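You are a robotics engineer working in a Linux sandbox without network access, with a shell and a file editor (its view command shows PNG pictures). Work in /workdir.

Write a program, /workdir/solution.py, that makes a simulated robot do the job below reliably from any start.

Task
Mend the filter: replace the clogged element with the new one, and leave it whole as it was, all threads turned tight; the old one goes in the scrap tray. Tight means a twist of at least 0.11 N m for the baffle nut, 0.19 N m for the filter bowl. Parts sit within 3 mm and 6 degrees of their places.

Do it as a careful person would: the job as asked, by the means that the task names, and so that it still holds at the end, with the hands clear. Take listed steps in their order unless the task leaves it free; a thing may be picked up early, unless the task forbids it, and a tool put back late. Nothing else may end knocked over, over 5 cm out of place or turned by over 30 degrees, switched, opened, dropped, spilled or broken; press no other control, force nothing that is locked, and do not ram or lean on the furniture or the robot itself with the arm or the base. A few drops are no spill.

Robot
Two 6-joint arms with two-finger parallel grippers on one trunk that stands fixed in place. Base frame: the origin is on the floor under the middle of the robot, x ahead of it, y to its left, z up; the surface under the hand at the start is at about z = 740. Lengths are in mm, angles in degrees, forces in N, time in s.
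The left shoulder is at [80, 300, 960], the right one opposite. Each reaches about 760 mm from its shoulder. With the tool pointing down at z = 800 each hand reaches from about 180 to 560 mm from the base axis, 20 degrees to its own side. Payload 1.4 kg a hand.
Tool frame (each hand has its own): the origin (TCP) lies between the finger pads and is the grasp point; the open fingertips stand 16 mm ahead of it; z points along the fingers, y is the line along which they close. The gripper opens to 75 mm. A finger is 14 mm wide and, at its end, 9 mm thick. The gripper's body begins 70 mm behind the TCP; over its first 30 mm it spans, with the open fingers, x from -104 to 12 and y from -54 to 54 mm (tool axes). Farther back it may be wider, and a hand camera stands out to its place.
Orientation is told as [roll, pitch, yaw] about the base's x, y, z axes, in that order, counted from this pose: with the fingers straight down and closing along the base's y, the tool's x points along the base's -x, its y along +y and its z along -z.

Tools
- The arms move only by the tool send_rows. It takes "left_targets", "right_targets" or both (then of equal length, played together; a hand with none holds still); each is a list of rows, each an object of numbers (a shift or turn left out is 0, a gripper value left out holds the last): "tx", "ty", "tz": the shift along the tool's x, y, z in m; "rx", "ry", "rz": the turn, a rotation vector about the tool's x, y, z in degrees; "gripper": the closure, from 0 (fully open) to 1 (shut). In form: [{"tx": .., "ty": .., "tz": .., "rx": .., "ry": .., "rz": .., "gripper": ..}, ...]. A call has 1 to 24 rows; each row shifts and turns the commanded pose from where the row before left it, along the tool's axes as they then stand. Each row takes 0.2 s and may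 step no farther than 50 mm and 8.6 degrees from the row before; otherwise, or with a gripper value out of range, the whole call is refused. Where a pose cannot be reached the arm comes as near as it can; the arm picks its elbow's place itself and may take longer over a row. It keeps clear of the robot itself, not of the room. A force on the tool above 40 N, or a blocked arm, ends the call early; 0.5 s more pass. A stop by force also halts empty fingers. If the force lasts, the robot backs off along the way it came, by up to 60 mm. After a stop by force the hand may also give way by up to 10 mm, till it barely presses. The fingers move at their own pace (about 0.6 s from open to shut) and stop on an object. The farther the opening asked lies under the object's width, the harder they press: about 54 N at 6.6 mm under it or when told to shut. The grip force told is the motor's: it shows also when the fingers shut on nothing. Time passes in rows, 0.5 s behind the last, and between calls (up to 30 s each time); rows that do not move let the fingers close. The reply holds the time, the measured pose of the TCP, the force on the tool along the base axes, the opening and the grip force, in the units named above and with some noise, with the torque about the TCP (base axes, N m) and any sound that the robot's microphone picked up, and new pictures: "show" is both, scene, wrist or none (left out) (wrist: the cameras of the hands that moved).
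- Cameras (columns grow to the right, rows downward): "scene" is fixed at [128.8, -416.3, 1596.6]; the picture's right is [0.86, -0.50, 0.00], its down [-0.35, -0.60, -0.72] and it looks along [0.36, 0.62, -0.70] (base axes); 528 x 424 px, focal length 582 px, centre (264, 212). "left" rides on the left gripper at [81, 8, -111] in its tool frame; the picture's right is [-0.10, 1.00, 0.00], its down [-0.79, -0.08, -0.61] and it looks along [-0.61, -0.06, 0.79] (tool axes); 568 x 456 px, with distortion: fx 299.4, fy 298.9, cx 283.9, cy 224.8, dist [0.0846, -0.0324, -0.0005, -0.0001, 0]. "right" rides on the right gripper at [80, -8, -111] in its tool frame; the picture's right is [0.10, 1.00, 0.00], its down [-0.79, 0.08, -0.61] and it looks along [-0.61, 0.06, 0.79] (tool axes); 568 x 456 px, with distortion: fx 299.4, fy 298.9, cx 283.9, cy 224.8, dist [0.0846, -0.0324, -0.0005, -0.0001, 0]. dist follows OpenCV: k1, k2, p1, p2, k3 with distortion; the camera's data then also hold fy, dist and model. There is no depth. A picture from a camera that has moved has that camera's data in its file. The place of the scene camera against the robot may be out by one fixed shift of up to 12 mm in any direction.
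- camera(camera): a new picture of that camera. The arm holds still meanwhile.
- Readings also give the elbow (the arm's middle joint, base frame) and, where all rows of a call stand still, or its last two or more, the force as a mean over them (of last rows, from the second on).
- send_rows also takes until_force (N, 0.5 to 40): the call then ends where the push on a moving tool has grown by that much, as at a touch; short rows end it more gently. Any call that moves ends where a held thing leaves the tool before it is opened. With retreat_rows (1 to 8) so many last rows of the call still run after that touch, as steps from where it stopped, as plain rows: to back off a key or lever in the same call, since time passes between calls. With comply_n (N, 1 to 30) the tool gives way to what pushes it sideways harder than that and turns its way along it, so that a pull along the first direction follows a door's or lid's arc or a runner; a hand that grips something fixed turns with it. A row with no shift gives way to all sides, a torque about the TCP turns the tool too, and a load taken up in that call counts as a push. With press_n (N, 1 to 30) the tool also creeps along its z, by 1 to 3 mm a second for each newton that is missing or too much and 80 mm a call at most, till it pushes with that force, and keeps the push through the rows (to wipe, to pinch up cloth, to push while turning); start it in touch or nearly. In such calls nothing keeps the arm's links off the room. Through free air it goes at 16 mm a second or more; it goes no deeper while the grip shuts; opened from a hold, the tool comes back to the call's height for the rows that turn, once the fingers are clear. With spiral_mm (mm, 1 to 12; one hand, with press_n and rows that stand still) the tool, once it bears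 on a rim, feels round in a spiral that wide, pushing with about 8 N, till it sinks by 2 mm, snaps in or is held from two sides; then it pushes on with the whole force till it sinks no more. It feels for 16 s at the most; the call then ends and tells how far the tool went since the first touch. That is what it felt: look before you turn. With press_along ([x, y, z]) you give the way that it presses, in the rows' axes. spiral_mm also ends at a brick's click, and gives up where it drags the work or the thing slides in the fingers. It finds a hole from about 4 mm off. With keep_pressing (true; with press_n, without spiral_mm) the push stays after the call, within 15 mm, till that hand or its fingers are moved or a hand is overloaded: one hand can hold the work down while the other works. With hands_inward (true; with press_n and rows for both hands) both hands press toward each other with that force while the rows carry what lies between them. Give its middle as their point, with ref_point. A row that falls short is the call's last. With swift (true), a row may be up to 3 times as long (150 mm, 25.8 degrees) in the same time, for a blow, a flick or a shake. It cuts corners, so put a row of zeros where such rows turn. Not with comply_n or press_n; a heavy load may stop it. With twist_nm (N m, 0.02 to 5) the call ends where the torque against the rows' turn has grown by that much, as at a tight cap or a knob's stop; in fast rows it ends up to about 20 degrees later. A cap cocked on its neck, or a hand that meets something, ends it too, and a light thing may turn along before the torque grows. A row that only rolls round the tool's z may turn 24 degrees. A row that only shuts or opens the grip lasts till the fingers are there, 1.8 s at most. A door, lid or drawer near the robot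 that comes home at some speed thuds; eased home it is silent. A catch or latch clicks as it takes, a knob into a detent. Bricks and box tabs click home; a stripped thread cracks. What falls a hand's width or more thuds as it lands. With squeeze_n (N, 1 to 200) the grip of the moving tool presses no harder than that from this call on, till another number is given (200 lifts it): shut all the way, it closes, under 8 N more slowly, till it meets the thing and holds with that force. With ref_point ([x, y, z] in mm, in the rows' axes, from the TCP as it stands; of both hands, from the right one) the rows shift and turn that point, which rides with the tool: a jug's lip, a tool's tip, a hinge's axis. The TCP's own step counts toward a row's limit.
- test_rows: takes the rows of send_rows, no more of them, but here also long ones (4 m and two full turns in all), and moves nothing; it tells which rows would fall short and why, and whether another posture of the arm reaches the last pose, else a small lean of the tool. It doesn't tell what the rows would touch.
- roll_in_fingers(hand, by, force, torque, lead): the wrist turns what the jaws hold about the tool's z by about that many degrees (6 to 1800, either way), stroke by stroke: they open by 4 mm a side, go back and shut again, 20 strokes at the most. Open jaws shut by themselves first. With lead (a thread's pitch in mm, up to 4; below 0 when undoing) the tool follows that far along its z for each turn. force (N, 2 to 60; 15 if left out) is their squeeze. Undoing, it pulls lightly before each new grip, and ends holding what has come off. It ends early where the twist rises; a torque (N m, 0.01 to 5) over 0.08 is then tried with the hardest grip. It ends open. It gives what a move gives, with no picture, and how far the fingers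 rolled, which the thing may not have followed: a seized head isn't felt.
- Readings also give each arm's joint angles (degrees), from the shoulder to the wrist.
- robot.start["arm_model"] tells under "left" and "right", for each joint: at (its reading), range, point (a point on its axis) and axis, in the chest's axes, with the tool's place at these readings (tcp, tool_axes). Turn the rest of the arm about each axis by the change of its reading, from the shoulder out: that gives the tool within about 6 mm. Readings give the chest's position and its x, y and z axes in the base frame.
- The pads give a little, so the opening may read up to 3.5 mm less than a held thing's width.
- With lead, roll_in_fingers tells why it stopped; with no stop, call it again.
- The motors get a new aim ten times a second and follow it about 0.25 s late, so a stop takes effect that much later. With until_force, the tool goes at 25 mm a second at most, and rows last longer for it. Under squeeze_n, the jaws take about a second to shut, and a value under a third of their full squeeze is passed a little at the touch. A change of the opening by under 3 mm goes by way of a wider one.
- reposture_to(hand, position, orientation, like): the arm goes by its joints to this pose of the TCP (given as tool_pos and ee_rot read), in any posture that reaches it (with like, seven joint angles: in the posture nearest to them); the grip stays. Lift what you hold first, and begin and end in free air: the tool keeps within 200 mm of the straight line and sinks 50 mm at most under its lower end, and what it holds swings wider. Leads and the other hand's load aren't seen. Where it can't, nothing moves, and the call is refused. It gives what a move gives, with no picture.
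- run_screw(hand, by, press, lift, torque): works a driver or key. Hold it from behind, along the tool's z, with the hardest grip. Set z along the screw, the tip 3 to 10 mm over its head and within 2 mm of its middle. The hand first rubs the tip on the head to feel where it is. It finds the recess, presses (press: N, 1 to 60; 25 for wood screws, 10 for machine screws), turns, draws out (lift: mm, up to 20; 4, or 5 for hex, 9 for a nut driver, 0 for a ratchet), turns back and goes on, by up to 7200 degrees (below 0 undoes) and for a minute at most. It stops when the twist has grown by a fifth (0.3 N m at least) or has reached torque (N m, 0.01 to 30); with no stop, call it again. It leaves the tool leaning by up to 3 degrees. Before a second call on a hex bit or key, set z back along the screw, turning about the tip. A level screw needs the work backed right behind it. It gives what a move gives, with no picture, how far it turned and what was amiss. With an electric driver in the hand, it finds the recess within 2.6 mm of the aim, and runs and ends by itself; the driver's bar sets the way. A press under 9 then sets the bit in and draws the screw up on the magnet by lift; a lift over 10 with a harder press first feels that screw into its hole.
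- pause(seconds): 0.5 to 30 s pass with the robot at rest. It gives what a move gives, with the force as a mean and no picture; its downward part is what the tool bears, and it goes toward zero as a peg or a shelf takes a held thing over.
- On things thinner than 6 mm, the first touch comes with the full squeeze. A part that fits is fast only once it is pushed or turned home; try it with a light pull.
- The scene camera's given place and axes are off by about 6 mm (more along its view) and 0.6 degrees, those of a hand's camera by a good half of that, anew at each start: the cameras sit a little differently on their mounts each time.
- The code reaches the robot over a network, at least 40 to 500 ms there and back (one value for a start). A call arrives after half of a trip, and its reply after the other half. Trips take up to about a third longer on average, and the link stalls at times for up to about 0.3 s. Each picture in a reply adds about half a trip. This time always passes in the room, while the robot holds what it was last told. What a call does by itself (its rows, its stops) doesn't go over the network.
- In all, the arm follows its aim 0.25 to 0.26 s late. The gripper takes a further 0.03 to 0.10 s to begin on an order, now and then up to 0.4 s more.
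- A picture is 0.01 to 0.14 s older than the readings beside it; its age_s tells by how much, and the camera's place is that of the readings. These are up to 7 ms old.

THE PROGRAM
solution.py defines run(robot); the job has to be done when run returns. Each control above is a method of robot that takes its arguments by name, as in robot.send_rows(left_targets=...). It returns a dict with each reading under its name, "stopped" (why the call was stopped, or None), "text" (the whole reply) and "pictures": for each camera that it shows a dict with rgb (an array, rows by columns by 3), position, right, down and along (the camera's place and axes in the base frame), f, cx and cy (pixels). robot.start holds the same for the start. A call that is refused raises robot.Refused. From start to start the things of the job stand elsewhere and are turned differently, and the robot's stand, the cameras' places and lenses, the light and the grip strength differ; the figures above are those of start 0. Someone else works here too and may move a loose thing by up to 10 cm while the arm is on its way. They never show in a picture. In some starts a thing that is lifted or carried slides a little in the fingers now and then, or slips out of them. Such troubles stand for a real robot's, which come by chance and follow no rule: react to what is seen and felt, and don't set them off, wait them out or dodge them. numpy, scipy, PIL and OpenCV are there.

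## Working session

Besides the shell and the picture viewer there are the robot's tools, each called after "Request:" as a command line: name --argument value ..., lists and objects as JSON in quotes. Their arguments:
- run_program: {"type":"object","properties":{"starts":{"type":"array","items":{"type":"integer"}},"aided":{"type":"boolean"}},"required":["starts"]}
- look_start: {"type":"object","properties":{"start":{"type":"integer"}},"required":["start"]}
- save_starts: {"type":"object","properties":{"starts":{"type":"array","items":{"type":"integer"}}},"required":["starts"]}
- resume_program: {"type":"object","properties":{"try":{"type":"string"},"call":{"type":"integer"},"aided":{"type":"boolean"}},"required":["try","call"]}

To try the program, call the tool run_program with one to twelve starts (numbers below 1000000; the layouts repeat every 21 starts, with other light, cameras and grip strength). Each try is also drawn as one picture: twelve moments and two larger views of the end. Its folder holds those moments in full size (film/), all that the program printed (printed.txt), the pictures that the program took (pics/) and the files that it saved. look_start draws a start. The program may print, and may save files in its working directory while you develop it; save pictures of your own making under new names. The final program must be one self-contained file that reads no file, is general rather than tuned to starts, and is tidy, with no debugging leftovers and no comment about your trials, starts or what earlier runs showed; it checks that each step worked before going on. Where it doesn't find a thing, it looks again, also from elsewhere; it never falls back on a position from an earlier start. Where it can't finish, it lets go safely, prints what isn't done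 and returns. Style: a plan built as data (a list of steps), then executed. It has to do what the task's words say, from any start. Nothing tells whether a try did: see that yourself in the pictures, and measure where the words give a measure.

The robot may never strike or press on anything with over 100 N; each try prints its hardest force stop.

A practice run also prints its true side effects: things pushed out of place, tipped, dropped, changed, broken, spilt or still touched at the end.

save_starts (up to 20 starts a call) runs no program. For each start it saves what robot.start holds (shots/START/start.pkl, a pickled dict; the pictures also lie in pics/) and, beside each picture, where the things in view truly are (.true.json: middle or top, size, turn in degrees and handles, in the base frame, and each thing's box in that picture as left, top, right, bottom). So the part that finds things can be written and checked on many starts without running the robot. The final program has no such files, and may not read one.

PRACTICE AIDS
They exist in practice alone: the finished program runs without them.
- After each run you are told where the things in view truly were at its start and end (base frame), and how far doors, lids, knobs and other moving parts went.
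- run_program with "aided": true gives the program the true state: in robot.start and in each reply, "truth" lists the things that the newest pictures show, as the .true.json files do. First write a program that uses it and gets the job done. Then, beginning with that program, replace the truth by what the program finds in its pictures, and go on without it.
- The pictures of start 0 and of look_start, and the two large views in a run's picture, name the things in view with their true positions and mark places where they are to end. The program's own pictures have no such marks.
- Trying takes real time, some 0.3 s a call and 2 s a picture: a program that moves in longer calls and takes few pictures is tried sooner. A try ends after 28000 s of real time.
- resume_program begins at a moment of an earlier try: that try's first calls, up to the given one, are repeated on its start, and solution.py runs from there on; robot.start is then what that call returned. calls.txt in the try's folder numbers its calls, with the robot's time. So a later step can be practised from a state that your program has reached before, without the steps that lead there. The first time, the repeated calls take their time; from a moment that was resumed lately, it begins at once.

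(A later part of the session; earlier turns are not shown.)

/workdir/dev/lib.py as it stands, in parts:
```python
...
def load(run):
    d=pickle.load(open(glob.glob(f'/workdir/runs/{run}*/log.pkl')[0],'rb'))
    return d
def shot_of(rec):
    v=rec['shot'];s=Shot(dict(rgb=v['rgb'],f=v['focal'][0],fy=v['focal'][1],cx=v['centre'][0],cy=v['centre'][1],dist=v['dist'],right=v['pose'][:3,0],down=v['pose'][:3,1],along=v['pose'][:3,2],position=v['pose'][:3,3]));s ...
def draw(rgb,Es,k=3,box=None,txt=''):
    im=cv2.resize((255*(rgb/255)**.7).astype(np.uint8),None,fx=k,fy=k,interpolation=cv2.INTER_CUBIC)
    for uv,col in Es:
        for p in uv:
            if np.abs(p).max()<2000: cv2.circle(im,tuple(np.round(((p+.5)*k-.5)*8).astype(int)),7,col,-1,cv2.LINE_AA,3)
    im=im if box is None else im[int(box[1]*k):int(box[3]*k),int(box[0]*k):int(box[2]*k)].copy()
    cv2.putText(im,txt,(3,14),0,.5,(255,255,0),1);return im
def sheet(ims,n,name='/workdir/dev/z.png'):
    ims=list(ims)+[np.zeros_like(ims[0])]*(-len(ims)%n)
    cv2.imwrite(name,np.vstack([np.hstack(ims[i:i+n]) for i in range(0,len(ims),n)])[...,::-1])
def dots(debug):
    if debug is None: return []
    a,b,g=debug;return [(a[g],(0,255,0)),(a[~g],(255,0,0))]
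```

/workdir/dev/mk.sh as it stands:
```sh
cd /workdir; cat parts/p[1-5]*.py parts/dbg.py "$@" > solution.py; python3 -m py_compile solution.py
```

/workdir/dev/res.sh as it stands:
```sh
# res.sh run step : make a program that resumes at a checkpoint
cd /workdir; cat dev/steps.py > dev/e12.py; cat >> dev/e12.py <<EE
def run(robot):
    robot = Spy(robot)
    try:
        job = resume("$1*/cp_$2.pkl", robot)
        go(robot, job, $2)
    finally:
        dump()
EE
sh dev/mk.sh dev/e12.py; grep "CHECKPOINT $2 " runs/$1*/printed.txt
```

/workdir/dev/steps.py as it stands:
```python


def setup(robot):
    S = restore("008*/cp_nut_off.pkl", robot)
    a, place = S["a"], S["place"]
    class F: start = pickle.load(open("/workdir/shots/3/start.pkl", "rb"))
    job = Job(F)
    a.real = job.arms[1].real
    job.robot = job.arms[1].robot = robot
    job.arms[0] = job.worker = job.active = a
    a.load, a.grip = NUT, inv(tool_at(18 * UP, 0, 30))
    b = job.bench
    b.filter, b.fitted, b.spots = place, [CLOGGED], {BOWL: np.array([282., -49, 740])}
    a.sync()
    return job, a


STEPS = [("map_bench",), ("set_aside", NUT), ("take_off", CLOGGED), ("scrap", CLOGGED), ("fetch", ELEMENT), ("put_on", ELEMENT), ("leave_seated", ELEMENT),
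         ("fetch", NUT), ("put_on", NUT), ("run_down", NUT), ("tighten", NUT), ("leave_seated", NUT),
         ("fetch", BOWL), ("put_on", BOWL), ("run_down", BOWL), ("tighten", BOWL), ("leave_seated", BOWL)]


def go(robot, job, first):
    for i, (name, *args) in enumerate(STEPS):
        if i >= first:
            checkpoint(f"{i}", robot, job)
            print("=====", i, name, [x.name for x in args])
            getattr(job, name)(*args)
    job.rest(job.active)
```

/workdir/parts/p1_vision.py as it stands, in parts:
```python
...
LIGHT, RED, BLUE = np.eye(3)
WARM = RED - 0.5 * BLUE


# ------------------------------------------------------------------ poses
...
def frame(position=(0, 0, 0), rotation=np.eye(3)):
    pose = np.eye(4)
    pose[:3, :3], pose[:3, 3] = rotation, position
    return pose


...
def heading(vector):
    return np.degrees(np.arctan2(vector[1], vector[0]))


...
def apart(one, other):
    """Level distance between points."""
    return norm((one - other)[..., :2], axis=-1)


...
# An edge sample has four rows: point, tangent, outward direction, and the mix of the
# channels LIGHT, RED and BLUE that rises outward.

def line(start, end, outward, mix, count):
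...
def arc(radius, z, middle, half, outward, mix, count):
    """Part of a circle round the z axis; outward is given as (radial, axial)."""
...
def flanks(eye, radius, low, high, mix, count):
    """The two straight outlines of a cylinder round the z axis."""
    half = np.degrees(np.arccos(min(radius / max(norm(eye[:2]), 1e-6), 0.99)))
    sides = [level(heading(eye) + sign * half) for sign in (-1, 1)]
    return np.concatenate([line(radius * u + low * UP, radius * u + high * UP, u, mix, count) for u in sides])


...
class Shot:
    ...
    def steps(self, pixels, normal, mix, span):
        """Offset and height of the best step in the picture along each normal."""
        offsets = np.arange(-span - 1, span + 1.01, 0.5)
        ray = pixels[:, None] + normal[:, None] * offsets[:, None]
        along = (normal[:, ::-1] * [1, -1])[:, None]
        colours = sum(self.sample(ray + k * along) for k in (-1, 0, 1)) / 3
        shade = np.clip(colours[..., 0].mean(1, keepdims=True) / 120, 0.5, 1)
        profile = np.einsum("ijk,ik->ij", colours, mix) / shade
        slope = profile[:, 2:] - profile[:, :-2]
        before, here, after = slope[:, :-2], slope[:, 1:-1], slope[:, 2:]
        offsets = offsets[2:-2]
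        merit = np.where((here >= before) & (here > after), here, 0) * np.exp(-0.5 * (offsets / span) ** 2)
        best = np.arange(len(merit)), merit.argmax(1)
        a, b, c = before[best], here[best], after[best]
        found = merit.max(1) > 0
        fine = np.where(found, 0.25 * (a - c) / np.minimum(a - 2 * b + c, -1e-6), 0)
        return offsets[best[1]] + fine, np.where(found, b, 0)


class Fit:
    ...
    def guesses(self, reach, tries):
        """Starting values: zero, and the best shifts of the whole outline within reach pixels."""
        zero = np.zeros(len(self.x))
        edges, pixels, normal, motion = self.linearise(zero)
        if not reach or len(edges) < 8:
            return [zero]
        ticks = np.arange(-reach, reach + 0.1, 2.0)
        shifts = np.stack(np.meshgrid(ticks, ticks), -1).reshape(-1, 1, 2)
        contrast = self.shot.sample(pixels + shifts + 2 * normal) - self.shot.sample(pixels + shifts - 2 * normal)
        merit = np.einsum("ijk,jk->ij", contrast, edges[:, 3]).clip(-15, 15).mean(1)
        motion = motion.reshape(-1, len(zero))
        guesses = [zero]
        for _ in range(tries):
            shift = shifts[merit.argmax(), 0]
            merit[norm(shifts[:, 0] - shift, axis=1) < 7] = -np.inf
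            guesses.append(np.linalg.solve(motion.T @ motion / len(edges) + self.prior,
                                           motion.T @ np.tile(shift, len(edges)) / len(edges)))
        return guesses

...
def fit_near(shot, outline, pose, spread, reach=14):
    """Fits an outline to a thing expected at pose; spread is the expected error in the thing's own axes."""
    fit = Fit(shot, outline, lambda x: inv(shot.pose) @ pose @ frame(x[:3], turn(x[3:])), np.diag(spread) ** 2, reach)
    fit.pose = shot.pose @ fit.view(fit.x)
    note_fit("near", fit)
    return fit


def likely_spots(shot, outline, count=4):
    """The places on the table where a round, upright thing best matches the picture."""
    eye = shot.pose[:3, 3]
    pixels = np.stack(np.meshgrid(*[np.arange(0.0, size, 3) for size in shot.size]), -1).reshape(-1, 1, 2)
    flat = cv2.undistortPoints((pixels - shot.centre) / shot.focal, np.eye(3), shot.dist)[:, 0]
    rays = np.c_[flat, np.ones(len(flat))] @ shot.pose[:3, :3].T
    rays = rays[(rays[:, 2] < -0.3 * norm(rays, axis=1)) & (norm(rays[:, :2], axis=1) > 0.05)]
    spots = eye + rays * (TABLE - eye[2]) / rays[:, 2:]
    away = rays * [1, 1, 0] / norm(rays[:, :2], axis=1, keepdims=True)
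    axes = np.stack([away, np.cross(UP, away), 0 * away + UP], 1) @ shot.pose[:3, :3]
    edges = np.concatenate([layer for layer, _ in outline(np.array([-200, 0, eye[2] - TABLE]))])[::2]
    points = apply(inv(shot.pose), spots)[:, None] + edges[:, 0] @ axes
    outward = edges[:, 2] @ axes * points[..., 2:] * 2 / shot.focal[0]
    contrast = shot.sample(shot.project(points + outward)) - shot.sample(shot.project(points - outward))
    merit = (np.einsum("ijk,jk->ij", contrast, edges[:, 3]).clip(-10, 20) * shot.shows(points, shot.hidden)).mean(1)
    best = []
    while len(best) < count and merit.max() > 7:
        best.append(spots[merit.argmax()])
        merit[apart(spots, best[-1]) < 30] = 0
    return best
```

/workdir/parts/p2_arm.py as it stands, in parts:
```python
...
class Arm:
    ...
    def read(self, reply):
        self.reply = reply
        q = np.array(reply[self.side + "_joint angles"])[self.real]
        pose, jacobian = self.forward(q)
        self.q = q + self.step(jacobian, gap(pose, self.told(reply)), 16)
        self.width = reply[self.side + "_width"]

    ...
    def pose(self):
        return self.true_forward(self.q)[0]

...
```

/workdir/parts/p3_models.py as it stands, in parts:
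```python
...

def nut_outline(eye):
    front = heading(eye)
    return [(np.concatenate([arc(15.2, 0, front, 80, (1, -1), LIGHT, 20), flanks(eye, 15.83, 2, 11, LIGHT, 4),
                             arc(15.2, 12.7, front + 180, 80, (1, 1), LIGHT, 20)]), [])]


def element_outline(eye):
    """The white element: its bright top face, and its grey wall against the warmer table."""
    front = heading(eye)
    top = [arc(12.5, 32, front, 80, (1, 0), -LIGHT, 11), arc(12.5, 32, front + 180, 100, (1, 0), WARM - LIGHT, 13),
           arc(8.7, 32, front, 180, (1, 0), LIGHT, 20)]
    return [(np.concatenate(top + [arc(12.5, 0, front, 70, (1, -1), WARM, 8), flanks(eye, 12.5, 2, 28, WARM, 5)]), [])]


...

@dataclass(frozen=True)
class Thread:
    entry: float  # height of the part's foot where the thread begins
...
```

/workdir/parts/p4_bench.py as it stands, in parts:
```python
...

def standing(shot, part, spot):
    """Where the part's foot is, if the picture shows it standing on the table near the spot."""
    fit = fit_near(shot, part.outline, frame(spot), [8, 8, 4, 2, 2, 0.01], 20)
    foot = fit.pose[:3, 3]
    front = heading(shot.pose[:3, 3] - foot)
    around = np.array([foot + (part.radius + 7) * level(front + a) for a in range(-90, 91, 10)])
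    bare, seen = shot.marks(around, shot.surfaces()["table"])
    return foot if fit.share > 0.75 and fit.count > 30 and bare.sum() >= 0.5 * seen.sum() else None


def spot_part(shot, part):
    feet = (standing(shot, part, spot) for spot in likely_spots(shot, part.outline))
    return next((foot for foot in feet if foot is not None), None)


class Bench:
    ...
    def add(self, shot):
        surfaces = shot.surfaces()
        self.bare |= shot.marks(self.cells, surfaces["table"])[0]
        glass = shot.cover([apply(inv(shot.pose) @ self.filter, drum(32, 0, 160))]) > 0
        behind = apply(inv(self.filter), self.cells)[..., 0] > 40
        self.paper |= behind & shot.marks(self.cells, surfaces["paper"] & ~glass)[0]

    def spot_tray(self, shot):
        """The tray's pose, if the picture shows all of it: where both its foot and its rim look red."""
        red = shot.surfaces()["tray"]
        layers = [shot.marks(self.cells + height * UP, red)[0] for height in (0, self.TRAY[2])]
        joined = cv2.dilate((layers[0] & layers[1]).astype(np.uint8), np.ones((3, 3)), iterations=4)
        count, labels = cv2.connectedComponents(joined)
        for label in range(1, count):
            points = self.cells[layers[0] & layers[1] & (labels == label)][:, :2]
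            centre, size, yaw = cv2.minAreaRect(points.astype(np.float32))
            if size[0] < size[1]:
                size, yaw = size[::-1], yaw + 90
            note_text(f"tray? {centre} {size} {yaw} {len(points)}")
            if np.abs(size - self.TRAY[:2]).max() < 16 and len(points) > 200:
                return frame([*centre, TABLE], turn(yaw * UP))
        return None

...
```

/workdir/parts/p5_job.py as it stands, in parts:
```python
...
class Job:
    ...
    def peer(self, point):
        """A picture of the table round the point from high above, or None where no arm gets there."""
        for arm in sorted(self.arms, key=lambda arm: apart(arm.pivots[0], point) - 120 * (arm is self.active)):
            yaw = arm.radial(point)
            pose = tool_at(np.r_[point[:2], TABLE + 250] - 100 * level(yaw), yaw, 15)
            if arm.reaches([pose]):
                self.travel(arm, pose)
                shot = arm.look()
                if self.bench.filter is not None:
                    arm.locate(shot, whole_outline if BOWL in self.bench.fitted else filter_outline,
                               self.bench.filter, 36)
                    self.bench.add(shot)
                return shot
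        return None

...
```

```bash
cd /workdir && python3 - <<'E'
s=open('parts/p3_models.py').read()
s=s.replace("arc(8.7, 32","arc(8.4, 32")
open('parts/p3_models.py','w').write(s)
s=open('parts/p4_bench.py').read()
s=s.replace("def standing(shot, part, spot):","def standing(shot, part, spot, share=0.6):").replace("fit.share > 0.75 and fit.count > 30 and bare","fit.share > share and fit.count > 40 * share and bare").replace("feet = (standing(shot, part, spot) for","feet = (standing(shot, part, spot, 0.75) for")
s=s.replace('''    def spot_tray(self, shot):''','''    def update(self, shot):
        """Follows the parts on the table that have been moved."""
        for part, spot in self.spots.items():
            if standing(shot, part, spot) is None:
                foot = spot_part(shot, part)
                self.spots[part] = spot if foot is None or apart(foot, spot) > 130 else foot

    def spot_tray(self, shot):''')
open('parts/p4_bench.py','w').write(s)
s=open('parts/p5_job.py').read()
s=s.replace('''                    self.bench.add(shot)
''','''                    self.bench.add(shot)
                    self.bench.update(shot)
''')
open('parts/p5_job.py','w').write(s)
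E
sh dev/res.sh 019 4
```

```text
CHECKPOINT 4 call 215
```

Request:
resume_program --try "runs/019_start3" --call 215 --aided true

```text
start 3: the program crashed; ended at 523 s after 9 calls; force stops 0; side effects: none; picture: runs/020_start3/film.png
truly, at the start (base frame, mm): element middle [283.0, -1.0, 756.0], turned -79.0 degrees; baffle nut middle [437.0, -55.0, 842.0], turned -135.0 degrees; filter bowl middle [437.0, -55.0, 844.0], turned -135.0 degrees; scrap tray top [600.0, 65.0, 744.0], turned -135.0 degrees; leaflet middle [600.0, -344.0, 873.0], turned -143.0 degrees; scrap tray middle [600.0, 65.0, 757.0], turned -135.0 degrees
truly, at the end (base frame, mm): element middle [283.0, -1.0, 756.0], turned -79.0 degrees; baffle nut middle [386.0, 54.0, 746.0], turned -151.0 degrees; filter bowl middle [226.0, -67.0, 786.0], turned -131.0 degrees; clogged element middle [606.0, 64.0, 760.0], turned -115.0 degrees; scrap tray top [600.0, 65.0, 744.0], turned -135.0 degrees; scrap tray middle [600.0, 65.0, 757.0], turned -135.0 degrees; leaflet middle [600.0, -344.0, 873.0], turned -143.0 degrees
CHECKPOINT 4 call 215
===== 4 fetch ['new element']
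  216 t=511.8 l p=[226.12  75.65 991.8 ] lead=[ 0.32 -0.62  0.74  0.88  0.45  0.67] F=[0.1, -1.3, -0.3] T=[-0.02, -0.01, -0.02] w=54.4 g=0.0  
  fit#0 locate x=[ 0.35  0.59  1.02 -0.37 -0.23 -0.11] share=1.00 n=81 merit=0.97
  fit#0 near x=[-0.13 -0.45  0.71 -1.13 -0.47 -0.  ] share=0.91 n=51 merit=0.86
  fit#0 near x=[-0.46  2.02 -0.59  0.16  0.33 -0.  ] share=0.94 n=58 merit=0.79
  fit#0 near x=[ 0.65  2.05 -1.25 -0.04  0.63  0.  ] share=1.00 n=48 merit=0.99
  fit#0 near x=[ 0.   -1.75 -0.32 -0.15 -0.26  0.  ] share=1.00 n=62 merit=0.89
  fit#0 near x=[-0.08  1.2   0.09  0.14  0.36  0.  ] share=0.94 n=58 merit=0.79
    best_pose left merit -8.5 at [282.22  -0.9  766.09] yaw -84 tilt 30
  218 t=517.2 l p=[275.42  63.22 882.16] lead=[ 0.4   0.85  0.65 -0.99 -0.24  0.01] F=[-0.4, 0.6, 0.2] T=[0.03, 0.0, 0.0] w=54.4 g=0.0  
  219 t=518.0 l p=[276.31  63.29 882.39] lead=[ 0.07 -0.01  0.05  0.07 -0.09 -0.02] F=[0.1, 0.2, -0.3] T=[-0.03, 0.02, -0.03] w=54.4 g=0.0  
  fit#1 near x=[-0.91 -0.36  1.08 -0.45  0.07 -0.  ] share=0.81 n=50 merit=0.78
  221 t=521.0 l p=[277.57  20.76 802.57] lead=[ 0.18  1.05 -1.03 -1.04  0.24  0.49] F=[-1.0, 0.8, 0.8] T=[0.05, 0.04, -0.06] w=54.4 g=0.1  
  fit#2 near x=[-1.41 -0.6   0.1  -0.41  0.14  0.  ] share=0.84 n=52 merit=0.75
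  223 t=523.2 l p=[278.98   2.43 766.85] lead=[ 0.38  1.01 -0.96 -1.04  0.52  0.7 ] F=[-1.1, 0.7, 0.6] T=[-0.01, 0.01, -0.04] w=54.4 g=0.0  
  fit#3 near x=[-0.37  0.19  1.75 -3.34  0.26 -0.  ] share=0.58 n=36 merit=0.43
Traceback (most recent call last):
  File "solution.py", line 1383, in run
    go(robot, job, 4)
    ~~^^^^^^^^^^^^^^^
  File "solution.py", line 1375, in go
    getattr(job, name)(*args)
    ~~~~~~~~~~~~~~~~~~^^^^^^^
  File "solution.py", line 1005, in fetch
    raise Trouble(f"the {part.name} has been moved")
<run_path>.Trouble: the new element has been moved
```

```bash
cd /workdir; cat runs/020*/printed.txt | cut -c1-200 | head -n 150
```

```text
CHECKPOINT 4 call 215
===== 4 fetch ['new element']
  216 t=511.8 l p=[226.12  75.65 991.8 ] lead=[ 0.32 -0.62  0.74  0.88  0.45  0.67] F=[0.1, -1.3, -0.3] T=[-0.02, -0.01, -0.02] w=54.4 g=0.0  
  fit#0 locate x=[ 0.35  0.59  1.02 -0.37 -0.23 -0.11] share=1.00 n=81 merit=0.97
  fit#0 near x=[-0.13 -0.45  0.71 -1.13 -0.47 -0.  ] share=0.91 n=51 merit=0.86
  fit#0 near x=[-0.46  2.02 -0.59  0.16  0.33 -0.  ] share=0.94 n=58 merit=0.79
  fit#0 near x=[ 0.65  2.05 -1.25 -0.04  0.63  0.  ] share=1.00 n=48 merit=0.99
  fit#0 near x=[ 0.   -1.75 -0.32 -0.15 -0.26  0.  ] share=1.00 n=62 merit=0.89
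  fit#0 near x=[-0.08  1.2   0.09  0.14  0.36  0.  ] share=0.94 n=58 merit=0.79
    best_pose left merit -8.5 at [282.22  -0.9  766.09] yaw -84 tilt 30
  218 t=517.2 l p=[275.42  63.22 882.16] lead=[ 0.4   0.85  0.65 -0.99 -0.24  0.01] F=[-0.4, 0.6, 0.2] T=[0.03, 0.0, 0.0] w=54.4 g=0.0  
  219 t=518.0 l p=[276.31  63.29 882.39] lead=[ 0.07 -0.01  0.05  0.07 -0.09 -0.02] F=[0.1, 0.2, -0.3] T=[-0.03, 0.02, -0.03] w=54.4 g=0.0  
  fit#1 near x=[-0.91 -0.36  1.08 -0.45  0.07 -0.  ] share=0.81 n=50 merit=0.78
  221 t=521.0 l p=[277.57  20.76 802.57] lead=[ 0.18  1.05 -1.03 -1.04  0.24  0.49] F=[-1.0, 0.8, 0.8] T=[0.05, 0.04, -0.06] w=54.4 g=0.1  
  fit#2 near x=[-1.41 -0.6   0.1  -0.41  0.14  0.  ] share=0.84 n=52 merit=0.75
  223 t=523.2 l p=[278.98   2.43 766.85] lead=[ 0.38  1.01 -0.96 -1.04  0.52  0.7 ] F=[-1.1, 0.7, 0.6] T=[-0.01, 0.01, -0.04] w=54.4 g=0.0  
  fit#3 near x=[-0.37  0.19  1.75 -3.34  0.26 -0.  ] share=0.58 n=36 merit=0.43
Traceback (most recent call last):
  File "solution.py", line 1383, in run
    go(robot, job, 4)
    ~~^^^^^^^^^^^^^^^
  File "solution.py", line 1375, in go
    getattr(job, name)(*args)
    ~~~~~~~~~~~~~~~~~~^^^^^^^
  File "solution.py", line 1005, in fetch
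    raise Trouble(f"the {part.name} has been moved")
<run_path>.Trouble: the new element has been moved
```

```bash
cd /workdir && python3 - <<'E'
import sys;sys.path.insert(0,'/workdir/dev')
from lib import *
d=load('020');ims=[]
for i,box in ((3,(200,130,380,290)),):
    r=d['shots'][i];s=shot_of(r)
    ims.append(draw(r['shot']['rgb'],dots(r['fits'][-1][2]),4,box))
    ims.append(draw(r['shot']['rgb'],[],4,box))
sheet(ims,2)
E
```

```text
(no output)
```

View /workdir/dev/z.png

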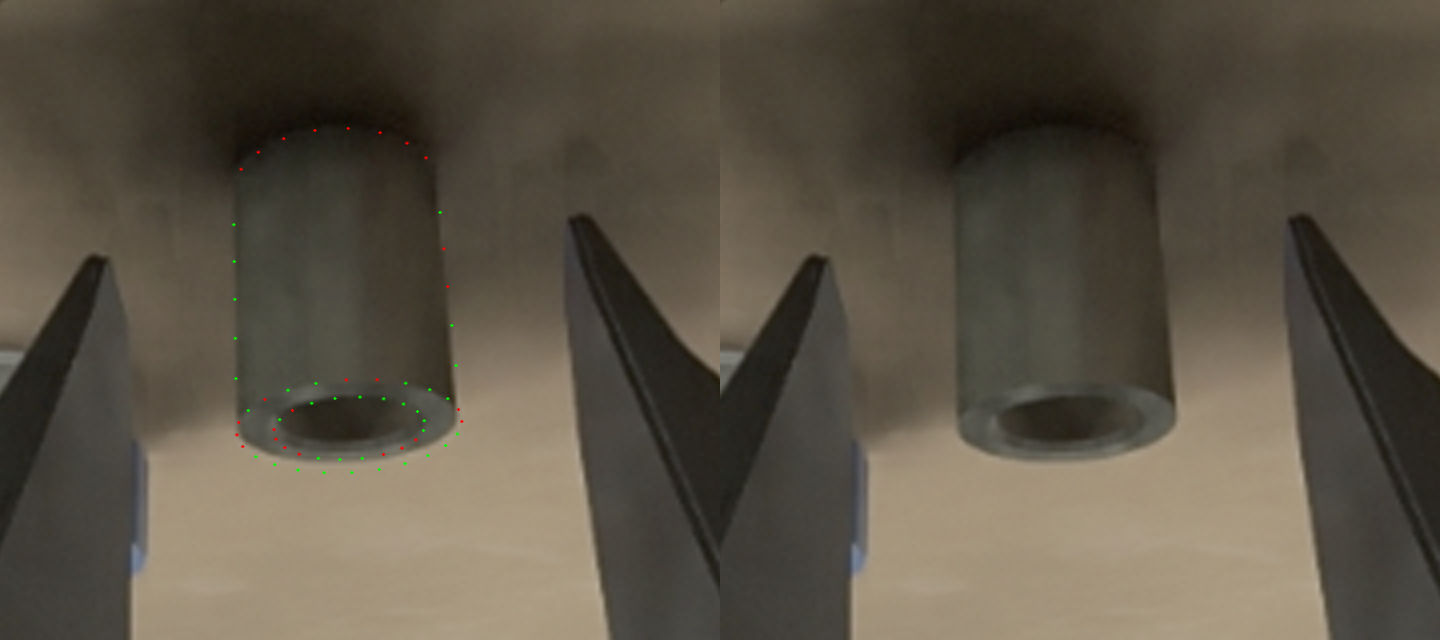

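```bash
cd /workdir && python3 - <<'E'
s=open('parts/p1_vision.py').read()
s=s.replace('''WARM = RED - 0.5 * BLUE
''','''WARM = RED - 0.5 * BLUE
ANY = np.zeros(3)
''')
s=s.replace('''# channels LIGHT, RED and BLUE that rises outward.
''','''# channels LIGHT, RED and BLUE that rises outward (ANY: a change of any kind will do).

def rise(change, mix):
    """How much a change of the channels looks like the edge that the mix describes."""
    return np.where(mix.any(-1), (change * mix).sum(-1), norm(change * [1, 2, 1.5], axis=-1) - 1.5)

''')
s=s.replace('''        profile = np.einsum("ijk,ik->ij", colours, mix) / shade
        slope = profile[:, 2:] - profile[:, :-2]
''','''        slope = rise(colours[:, 2:] - colours[:, :-2], mix[:, None]) / shade
''')
s=s.replace('''merit = np.einsum("ijk,jk->ij", contrast, edges[:, 3]).clip(-15, 15).mean(1)''','''merit = rise(contrast, edges[:, 3]).clip(-15, 15).mean(1)''')
s=s.replace('''(np.einsum("ijk,jk->ij", contrast, edges[:, 3]).clip(-10, 20)''','''(rise(contrast, edges[:, 3]).clip(-10, 20)''')
open('parts/p1_vision.py','w').write(s)
s=open('parts/p3_models.py').read()
a=s.index("def element_outline"); b=s.index("@dataclass(frozen=True)\nclass Thread")
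s=s[:a]+'''def tube_outline(eye, far_mixes):
    """An element's top face, bore and wall. Close to the camera it lies in the hand's shadow, and may look anyhow."""
    front = heading(eye)
    near_top, far_top, wall = far_mixes if norm(eye) > 200 else (ANY, ANY, ANY)
    edges = [arc(12.5, 32, front, 80, (1, 0), near_top, 11), arc(12.5, 32, front + 180, 100, (1, 0), far_top, 13),
             arc(8.4, 32, front, 180, (1, 0), LIGHT, 16 if norm(eye) > 200 else 8),
             arc(12.5, 0, front, 75, (1, -1), wall, 12), flanks(eye, 12.5, 2, 28, wall, 6)]
    return [(np.concatenate(edges), [])]


def element_outline(eye):
    return tube_outline(eye, (-LIGHT, WARM - LIGHT, WARM))


def clogged_outline(eye):
    return tube_outline(eye, (ANY, LIGHT, LIGHT))


'''+s[b:]
open('parts/p3_models.py','w').write(s)
E
cat > dev/t.py <<'E'
import sys;sys.path.insert(0,'/workdir/dev')
from lib import *
import lib
lib.note_fit=lambda *a:None
ims=[]
for run,i in (('019',7),('019',8),('019',9),('020',0),('020',1),('020',2),('020',3)):
    s=shot_of(load(run)['shots'][i])
    f=fit_near(s,element_outline,frame([283,-1,740]),[8,8,4,2,2,.01],20);print(run,i,round(f.share,2),round(f.merit,2),f.x,[round(float(fit_near(s,element_outline,frame([283+dx,-1+dy,740]),[8,8,4,2,2,.01],20).share),2) for dx,dy in ((60,0),(50,20),(-50,0),(30,40),(0,50))])
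d=load('019')
for i in (0,1,3,4,5):
    r=d['shots'][i];s=shot_of(r)
    P=s.pose@r['fits'][-1][1]
    f=fit_near(s,clogged_outline,P,[4,1,4,1,4,.01],20);print(i,round(f.share,2),f.count,round(f.merit,2),f.x)
    ims.append(draw(r['shot']['rgb'],dots(f.debug),3,(200,80,380,290)))
sheet(ims,3)
def nut_any(eye):
    L=nut_outline(eye);L[0][0][:,3]=0;return L
for run in ('015','016'):
  d=load(run);R=[]
  for r in d['shots']:
    fs=[f for f in r['fits'] if f[0]=='near']
    if not fs: continue
    s=shot_of(r);P=s.pose@fs[-1][1]
    a=fit_near(s,nut_outline,P,[4,1,4,1,4,.01],20);b=fit_near(s,nut_any,P,[4,1,4,1,4,.01],20)
    R.append(np.r_[a.share,b.share,a.x[[0,2,4]],b.x[[0,2,4]]])
  R=np.array(R);print(R.mean(0),R.std(0),R.min(0),R.max(0),sep='\n')
E
python3 dev/t.py
```

```text
019 7 0.89 0.77 [-1.61  1.29 -1.27  0.79 -0.02 -0.  ] [0.19, 0.03, 0.27, 0.06, 0.2]
019 8 0.83 0.81 [-1.74  0.53  1.68 -0.29 -0.23 -0.  ] [0.16, 0.03, 0.11, 0.14, 0.09]
019 9 0.93 0.84 [-2.99 -0.26  1.37 -0.08 -0.03  0.  ] [0.17, 0.12, 0.25, 0.11, 0.27]
020 0 0.91 0.76 [-2.19  1.75 -0.5   0.37  0.32  0.  ] [0.17, 0.08, 0.31, 0.11, 0.28]
020 1 0.86 0.79 [-1.59 -0.05  1.33 -0.39 -0.06 -0.  ] [0.14, 0.06, 0.11, 0.12, 0.17]
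020 2 0.89 0.85 [-3.   -0.18  1.55  0.03 -0.03 -0.  ] [0.22, 0.12, 0.33, 0.12, 0.25]
020 3 0.91 0.75 [-3.44 -1.45  1.44 -0.18  0.23 -0.  ] [0.2, 0.23, 0.31, 0.07, 0.23]
0 0.58 37 0.55 [ 0.13  0.07 -0.23  0.17  1.02 -0.  ]
1 0.88 49 0.81 [-0.32 -0.13 -0.01 -0.35  1.42  0.  ]
3 0.86 30 0.83 [ 1.02 -0.2  -0.4  -0.23  1.25  0.  ]
4 0.81 29 0.78 [ 1.65 -0.51 -0.72  0.39  4.61 -0.  ]
5 0.8 28 0.78 [ 2.08 -0.52 -0.88  0.34  4.58 -0.  ]
[ 0.75  0.9  -0.26 -0.02 -0.98 -0.25  0.11  0.02]
[0.16 0.18 1.1  0.54 2.08 0.56 0.31 0.71]
[ 0.39  0.44 -4.5  -1.24 -6.69 -1.44 -0.77 -1.46]
[1.   1.   1.54 0.76 1.04 1.22 0.61 2.42]
[ 0.83  0.97  0.27 -0.29 -1.43  0.07 -0.05 -0.13]
[0.1  0.03 0.66 0.48 2.09 0.22 0.12 0.31]
[ 0.61  0.89 -1.74 -1.26 -5.86 -0.46 -0.27 -0.7 ]
[1.   1.   1.53 0.24 0.53 0.44 0.23 0.67]
```

View /workdir/dev/z.png

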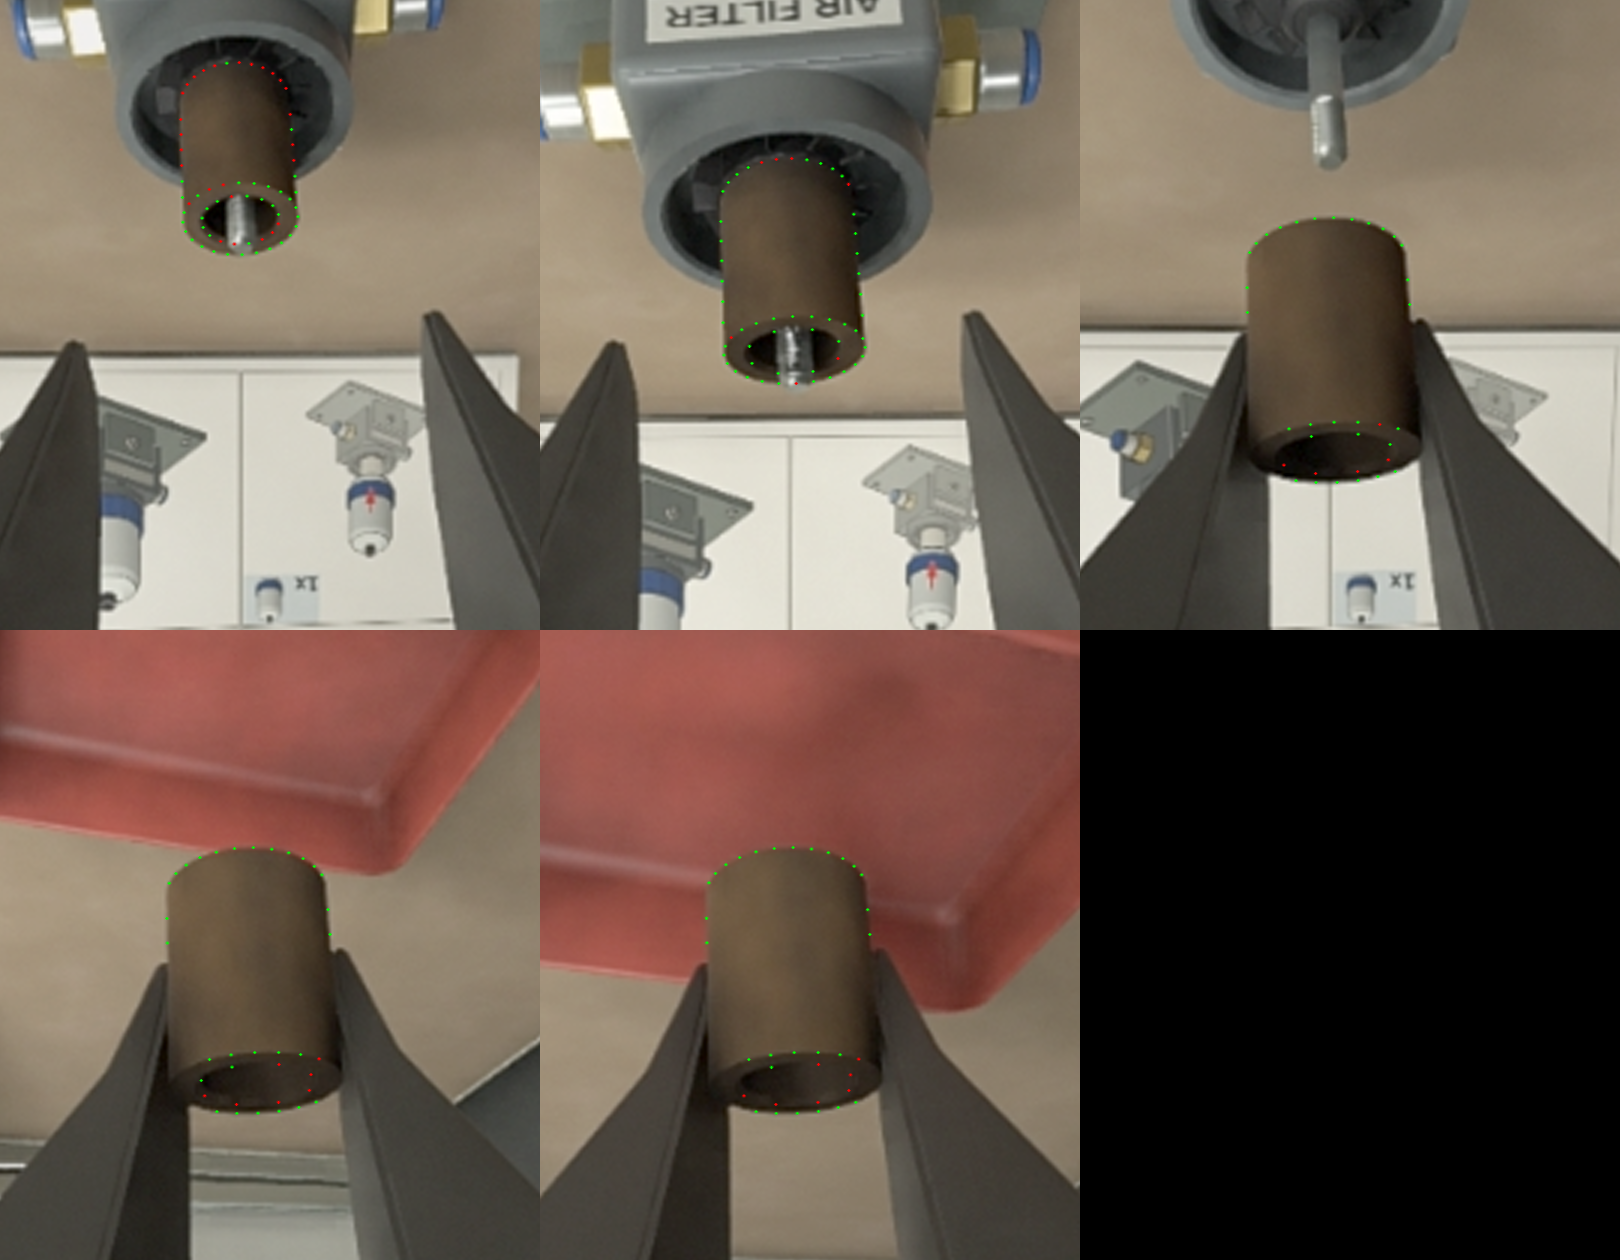

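```bash
cd /workdir && python3 - <<'E'
s=open('parts/p3_models.py').read()
a=s.index("def nut_outline"); b=s.index("def element_outline")
s=s[:a]+'''def shaded(eye):
    """Close to the camera a thing lies in the hand's shadow, and may be lighter or darker than its background."""
    return norm(eye) < 200


def nut_outline(eye):
    front, mix = heading(eye), ANY if shaded(eye) else LIGHT
    return [(np.concatenate([arc(15.2, 0, front, 80, (1, -1), mix, 20), flanks(eye, 15.83, 2, 11, mix, 4),
                             arc(15.2, 12.7, front + 180, 80, (1, 1), mix, 20)]), [])]


def tube_outline(eye, mixes):
    """An element's top face, bore and wall."""
    front = heading(eye)
    near_top, far_top, wall = (ANY, ANY, ANY) if shaded(eye) else mixes
    edges = [arc(12.5, 32, front, 80, (1, 0), near_top, 11), arc(12.5, 32, front + 180, 100, (1, 0), far_top, 13),
             arc(8.4, 32, front, 180, (1, 0), LIGHT, 8 if shaded(eye) else 16),
             arc(12.5, 0, front, 75, (1, -1), wall, 12), flanks(eye, 12.5, 2, 28, wall, 6)]
    return [(np.concatenate(edges), [])]


'''+s[b:]
open('parts/p3_models.py','w').write(s)
E
sh dev/res.sh 019 4
```

```text
CHECKPOINT 4 call 215
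```

Request:
resume_program --try "runs/019_start3" --call 215 --aided true

```text
start 3: the program crashed; ended at 574 s after 53 calls; force stops 1, the hardest at 40 N; side effects: none; picture: runs/021_start3/film.png
truly, at the start (base frame, mm): element middle [283.0, -1.0, 756.0], turned -79.0 degrees; baffle nut middle [437.0, -55.0, 842.0], turned -135.0 degrees; filter bowl middle [437.0, -55.0, 844.0], turned -135.0 degrees; scrap tray top [600.0, 65.0, 744.0], turned -135.0 degrees; leaflet middle [600.0, -344.0, 873.0], turned -143.0 degrees; scrap tray middle [600.0, 65.0, 757.0], turned -135.0 degrees
truly, at the end (base frame, mm): element middle [436.0, -55.0, 820.0], turned -39.0 degrees; baffle nut middle [386.0, 54.0, 746.0], turned -151.0 degrees; filter bowl middle [226.0, -67.0, 786.0], turned -131.0 degrees; clogged element middle [606.0, 64.0, 760.0], turned -115.0 degrees; scrap tray top [600.0, 65.0, 744.0], turned -135.0 degrees; scrap tray middle [600.0, 65.0, 757.0], turned -135.0 degrees; leaflet middle [600.0, -344.0, 873.0], turned -143.0 degrees
   0.   -4.92  0.56 -0.07] F=[-4.4, 2.9, 9.4] T=[-0.13, 0.22, -0.15] w=60.1 g=0.1  
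  264 t=570.0 l p=[377.07  57.16 757.8 ] lead=[-0.03  3.28 -0.02 -7.7   0.99 -0.01] F=[-6.2, 6.6, 15.1] T=[-0.14, 0.36, -0.22] w=60.3 g=0.2  
  265 t=571.0 l p=[377.36  57.14 757.5 ] lead=[ -0.02   3.88   0.02 -10.42   1.41  -0.01] F=[-8.3, 8.3, 19.7] T=[-0.17, 0.41, -0.29] w=60.3 g=0.0  
  266 t=572.0 l p=[377.38  56.74 757.42] lead=[ -0.07   4.46  -0.01 -13.     1.8    0.01] F=[-10.3, 8.8, 23.5] T=[-0.17, 0.5, -0.25] w=60.3 g=0.0  
  267 t=573.0 l p=[377.93  56.9  757.21] lead=[  0.05   4.98  -0.02 -15.42   2.34  -0.02] F=[-12.6, 12.0, 29.2] T=[-0.24, 0.6, -0.34] w=60.3 g=0.1  
  268 t=574.0 l p=[378.3   55.77 758.51] lead=[  0.07   5.18  -0.1  -15.21   2.63   0.05] F=[-2.0, 0.0, 6.9] T=[0.11, -0.02, -0.03] w=53.9 g=0.5 stopped in row 1 (left hand): the force on the tool passed its limit at 40 N (the readings are from after the stop); the commanded pose is now the measured one ['stops so far: 1, the hardest at 40 N', 'stopped in row 1 (left hand): the force on the tool passed its limit at 40 N (the readings are from after the stop); the commanded pose is now the measured one']
Traceback (most recent call last):
  File "solution.py", line 1396, in run
    go(robot, job, 4)
    ~~^^^^^^^^^^^^^^^
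  File "solution.py", line 1388, in go
    getattr(job, name)(*args)
    ~~~~~~~~~~~~~~~~~~^^^^^^^
  File "solution.py", line 1024, in fetch
    self.close_on(arm, part, spot)
    ~~~~~~~~~~~~~^^^^^^^^^^^^^^^^^
  File "solution.py", line 970, in close_on
    arm.jaws(0, part.squeeze)
    ~~~~~~~~^^^^^^^^^^^^^^^^^
  File "solution.py", line 533, in jaws
    self.follow([], wait=1, jaws=width, squeeze=squeeze)
    ~~~~~~~~~~~^^^^^^^^^^^^^^^^^^^^^^^^^^^^^^^^^^^^^^^^^
  File "solution.py", line 495, in follow
    self.call(rows, wait, **({} if jaws is None else {"squeeze_n": squeeze}))
    ~~~~~~~~~^^^^^^^^^^^^^^^^^^^^^^^^^^^^^^^^^^^^^^^^^^^^^^^^^^^^^^^^^^^^^^^^
  File "solution.py", line 444, in call
    raise Trouble(f"the {self.side} arm stopped: {self.reply['stopped']}")
<run_path>.Trouble: the left arm stopped: stopped in row 1 (left hand): the force on the tool passed its limit at 40 N (the readings are from after the stop); the commanded pose is now the measured one
```

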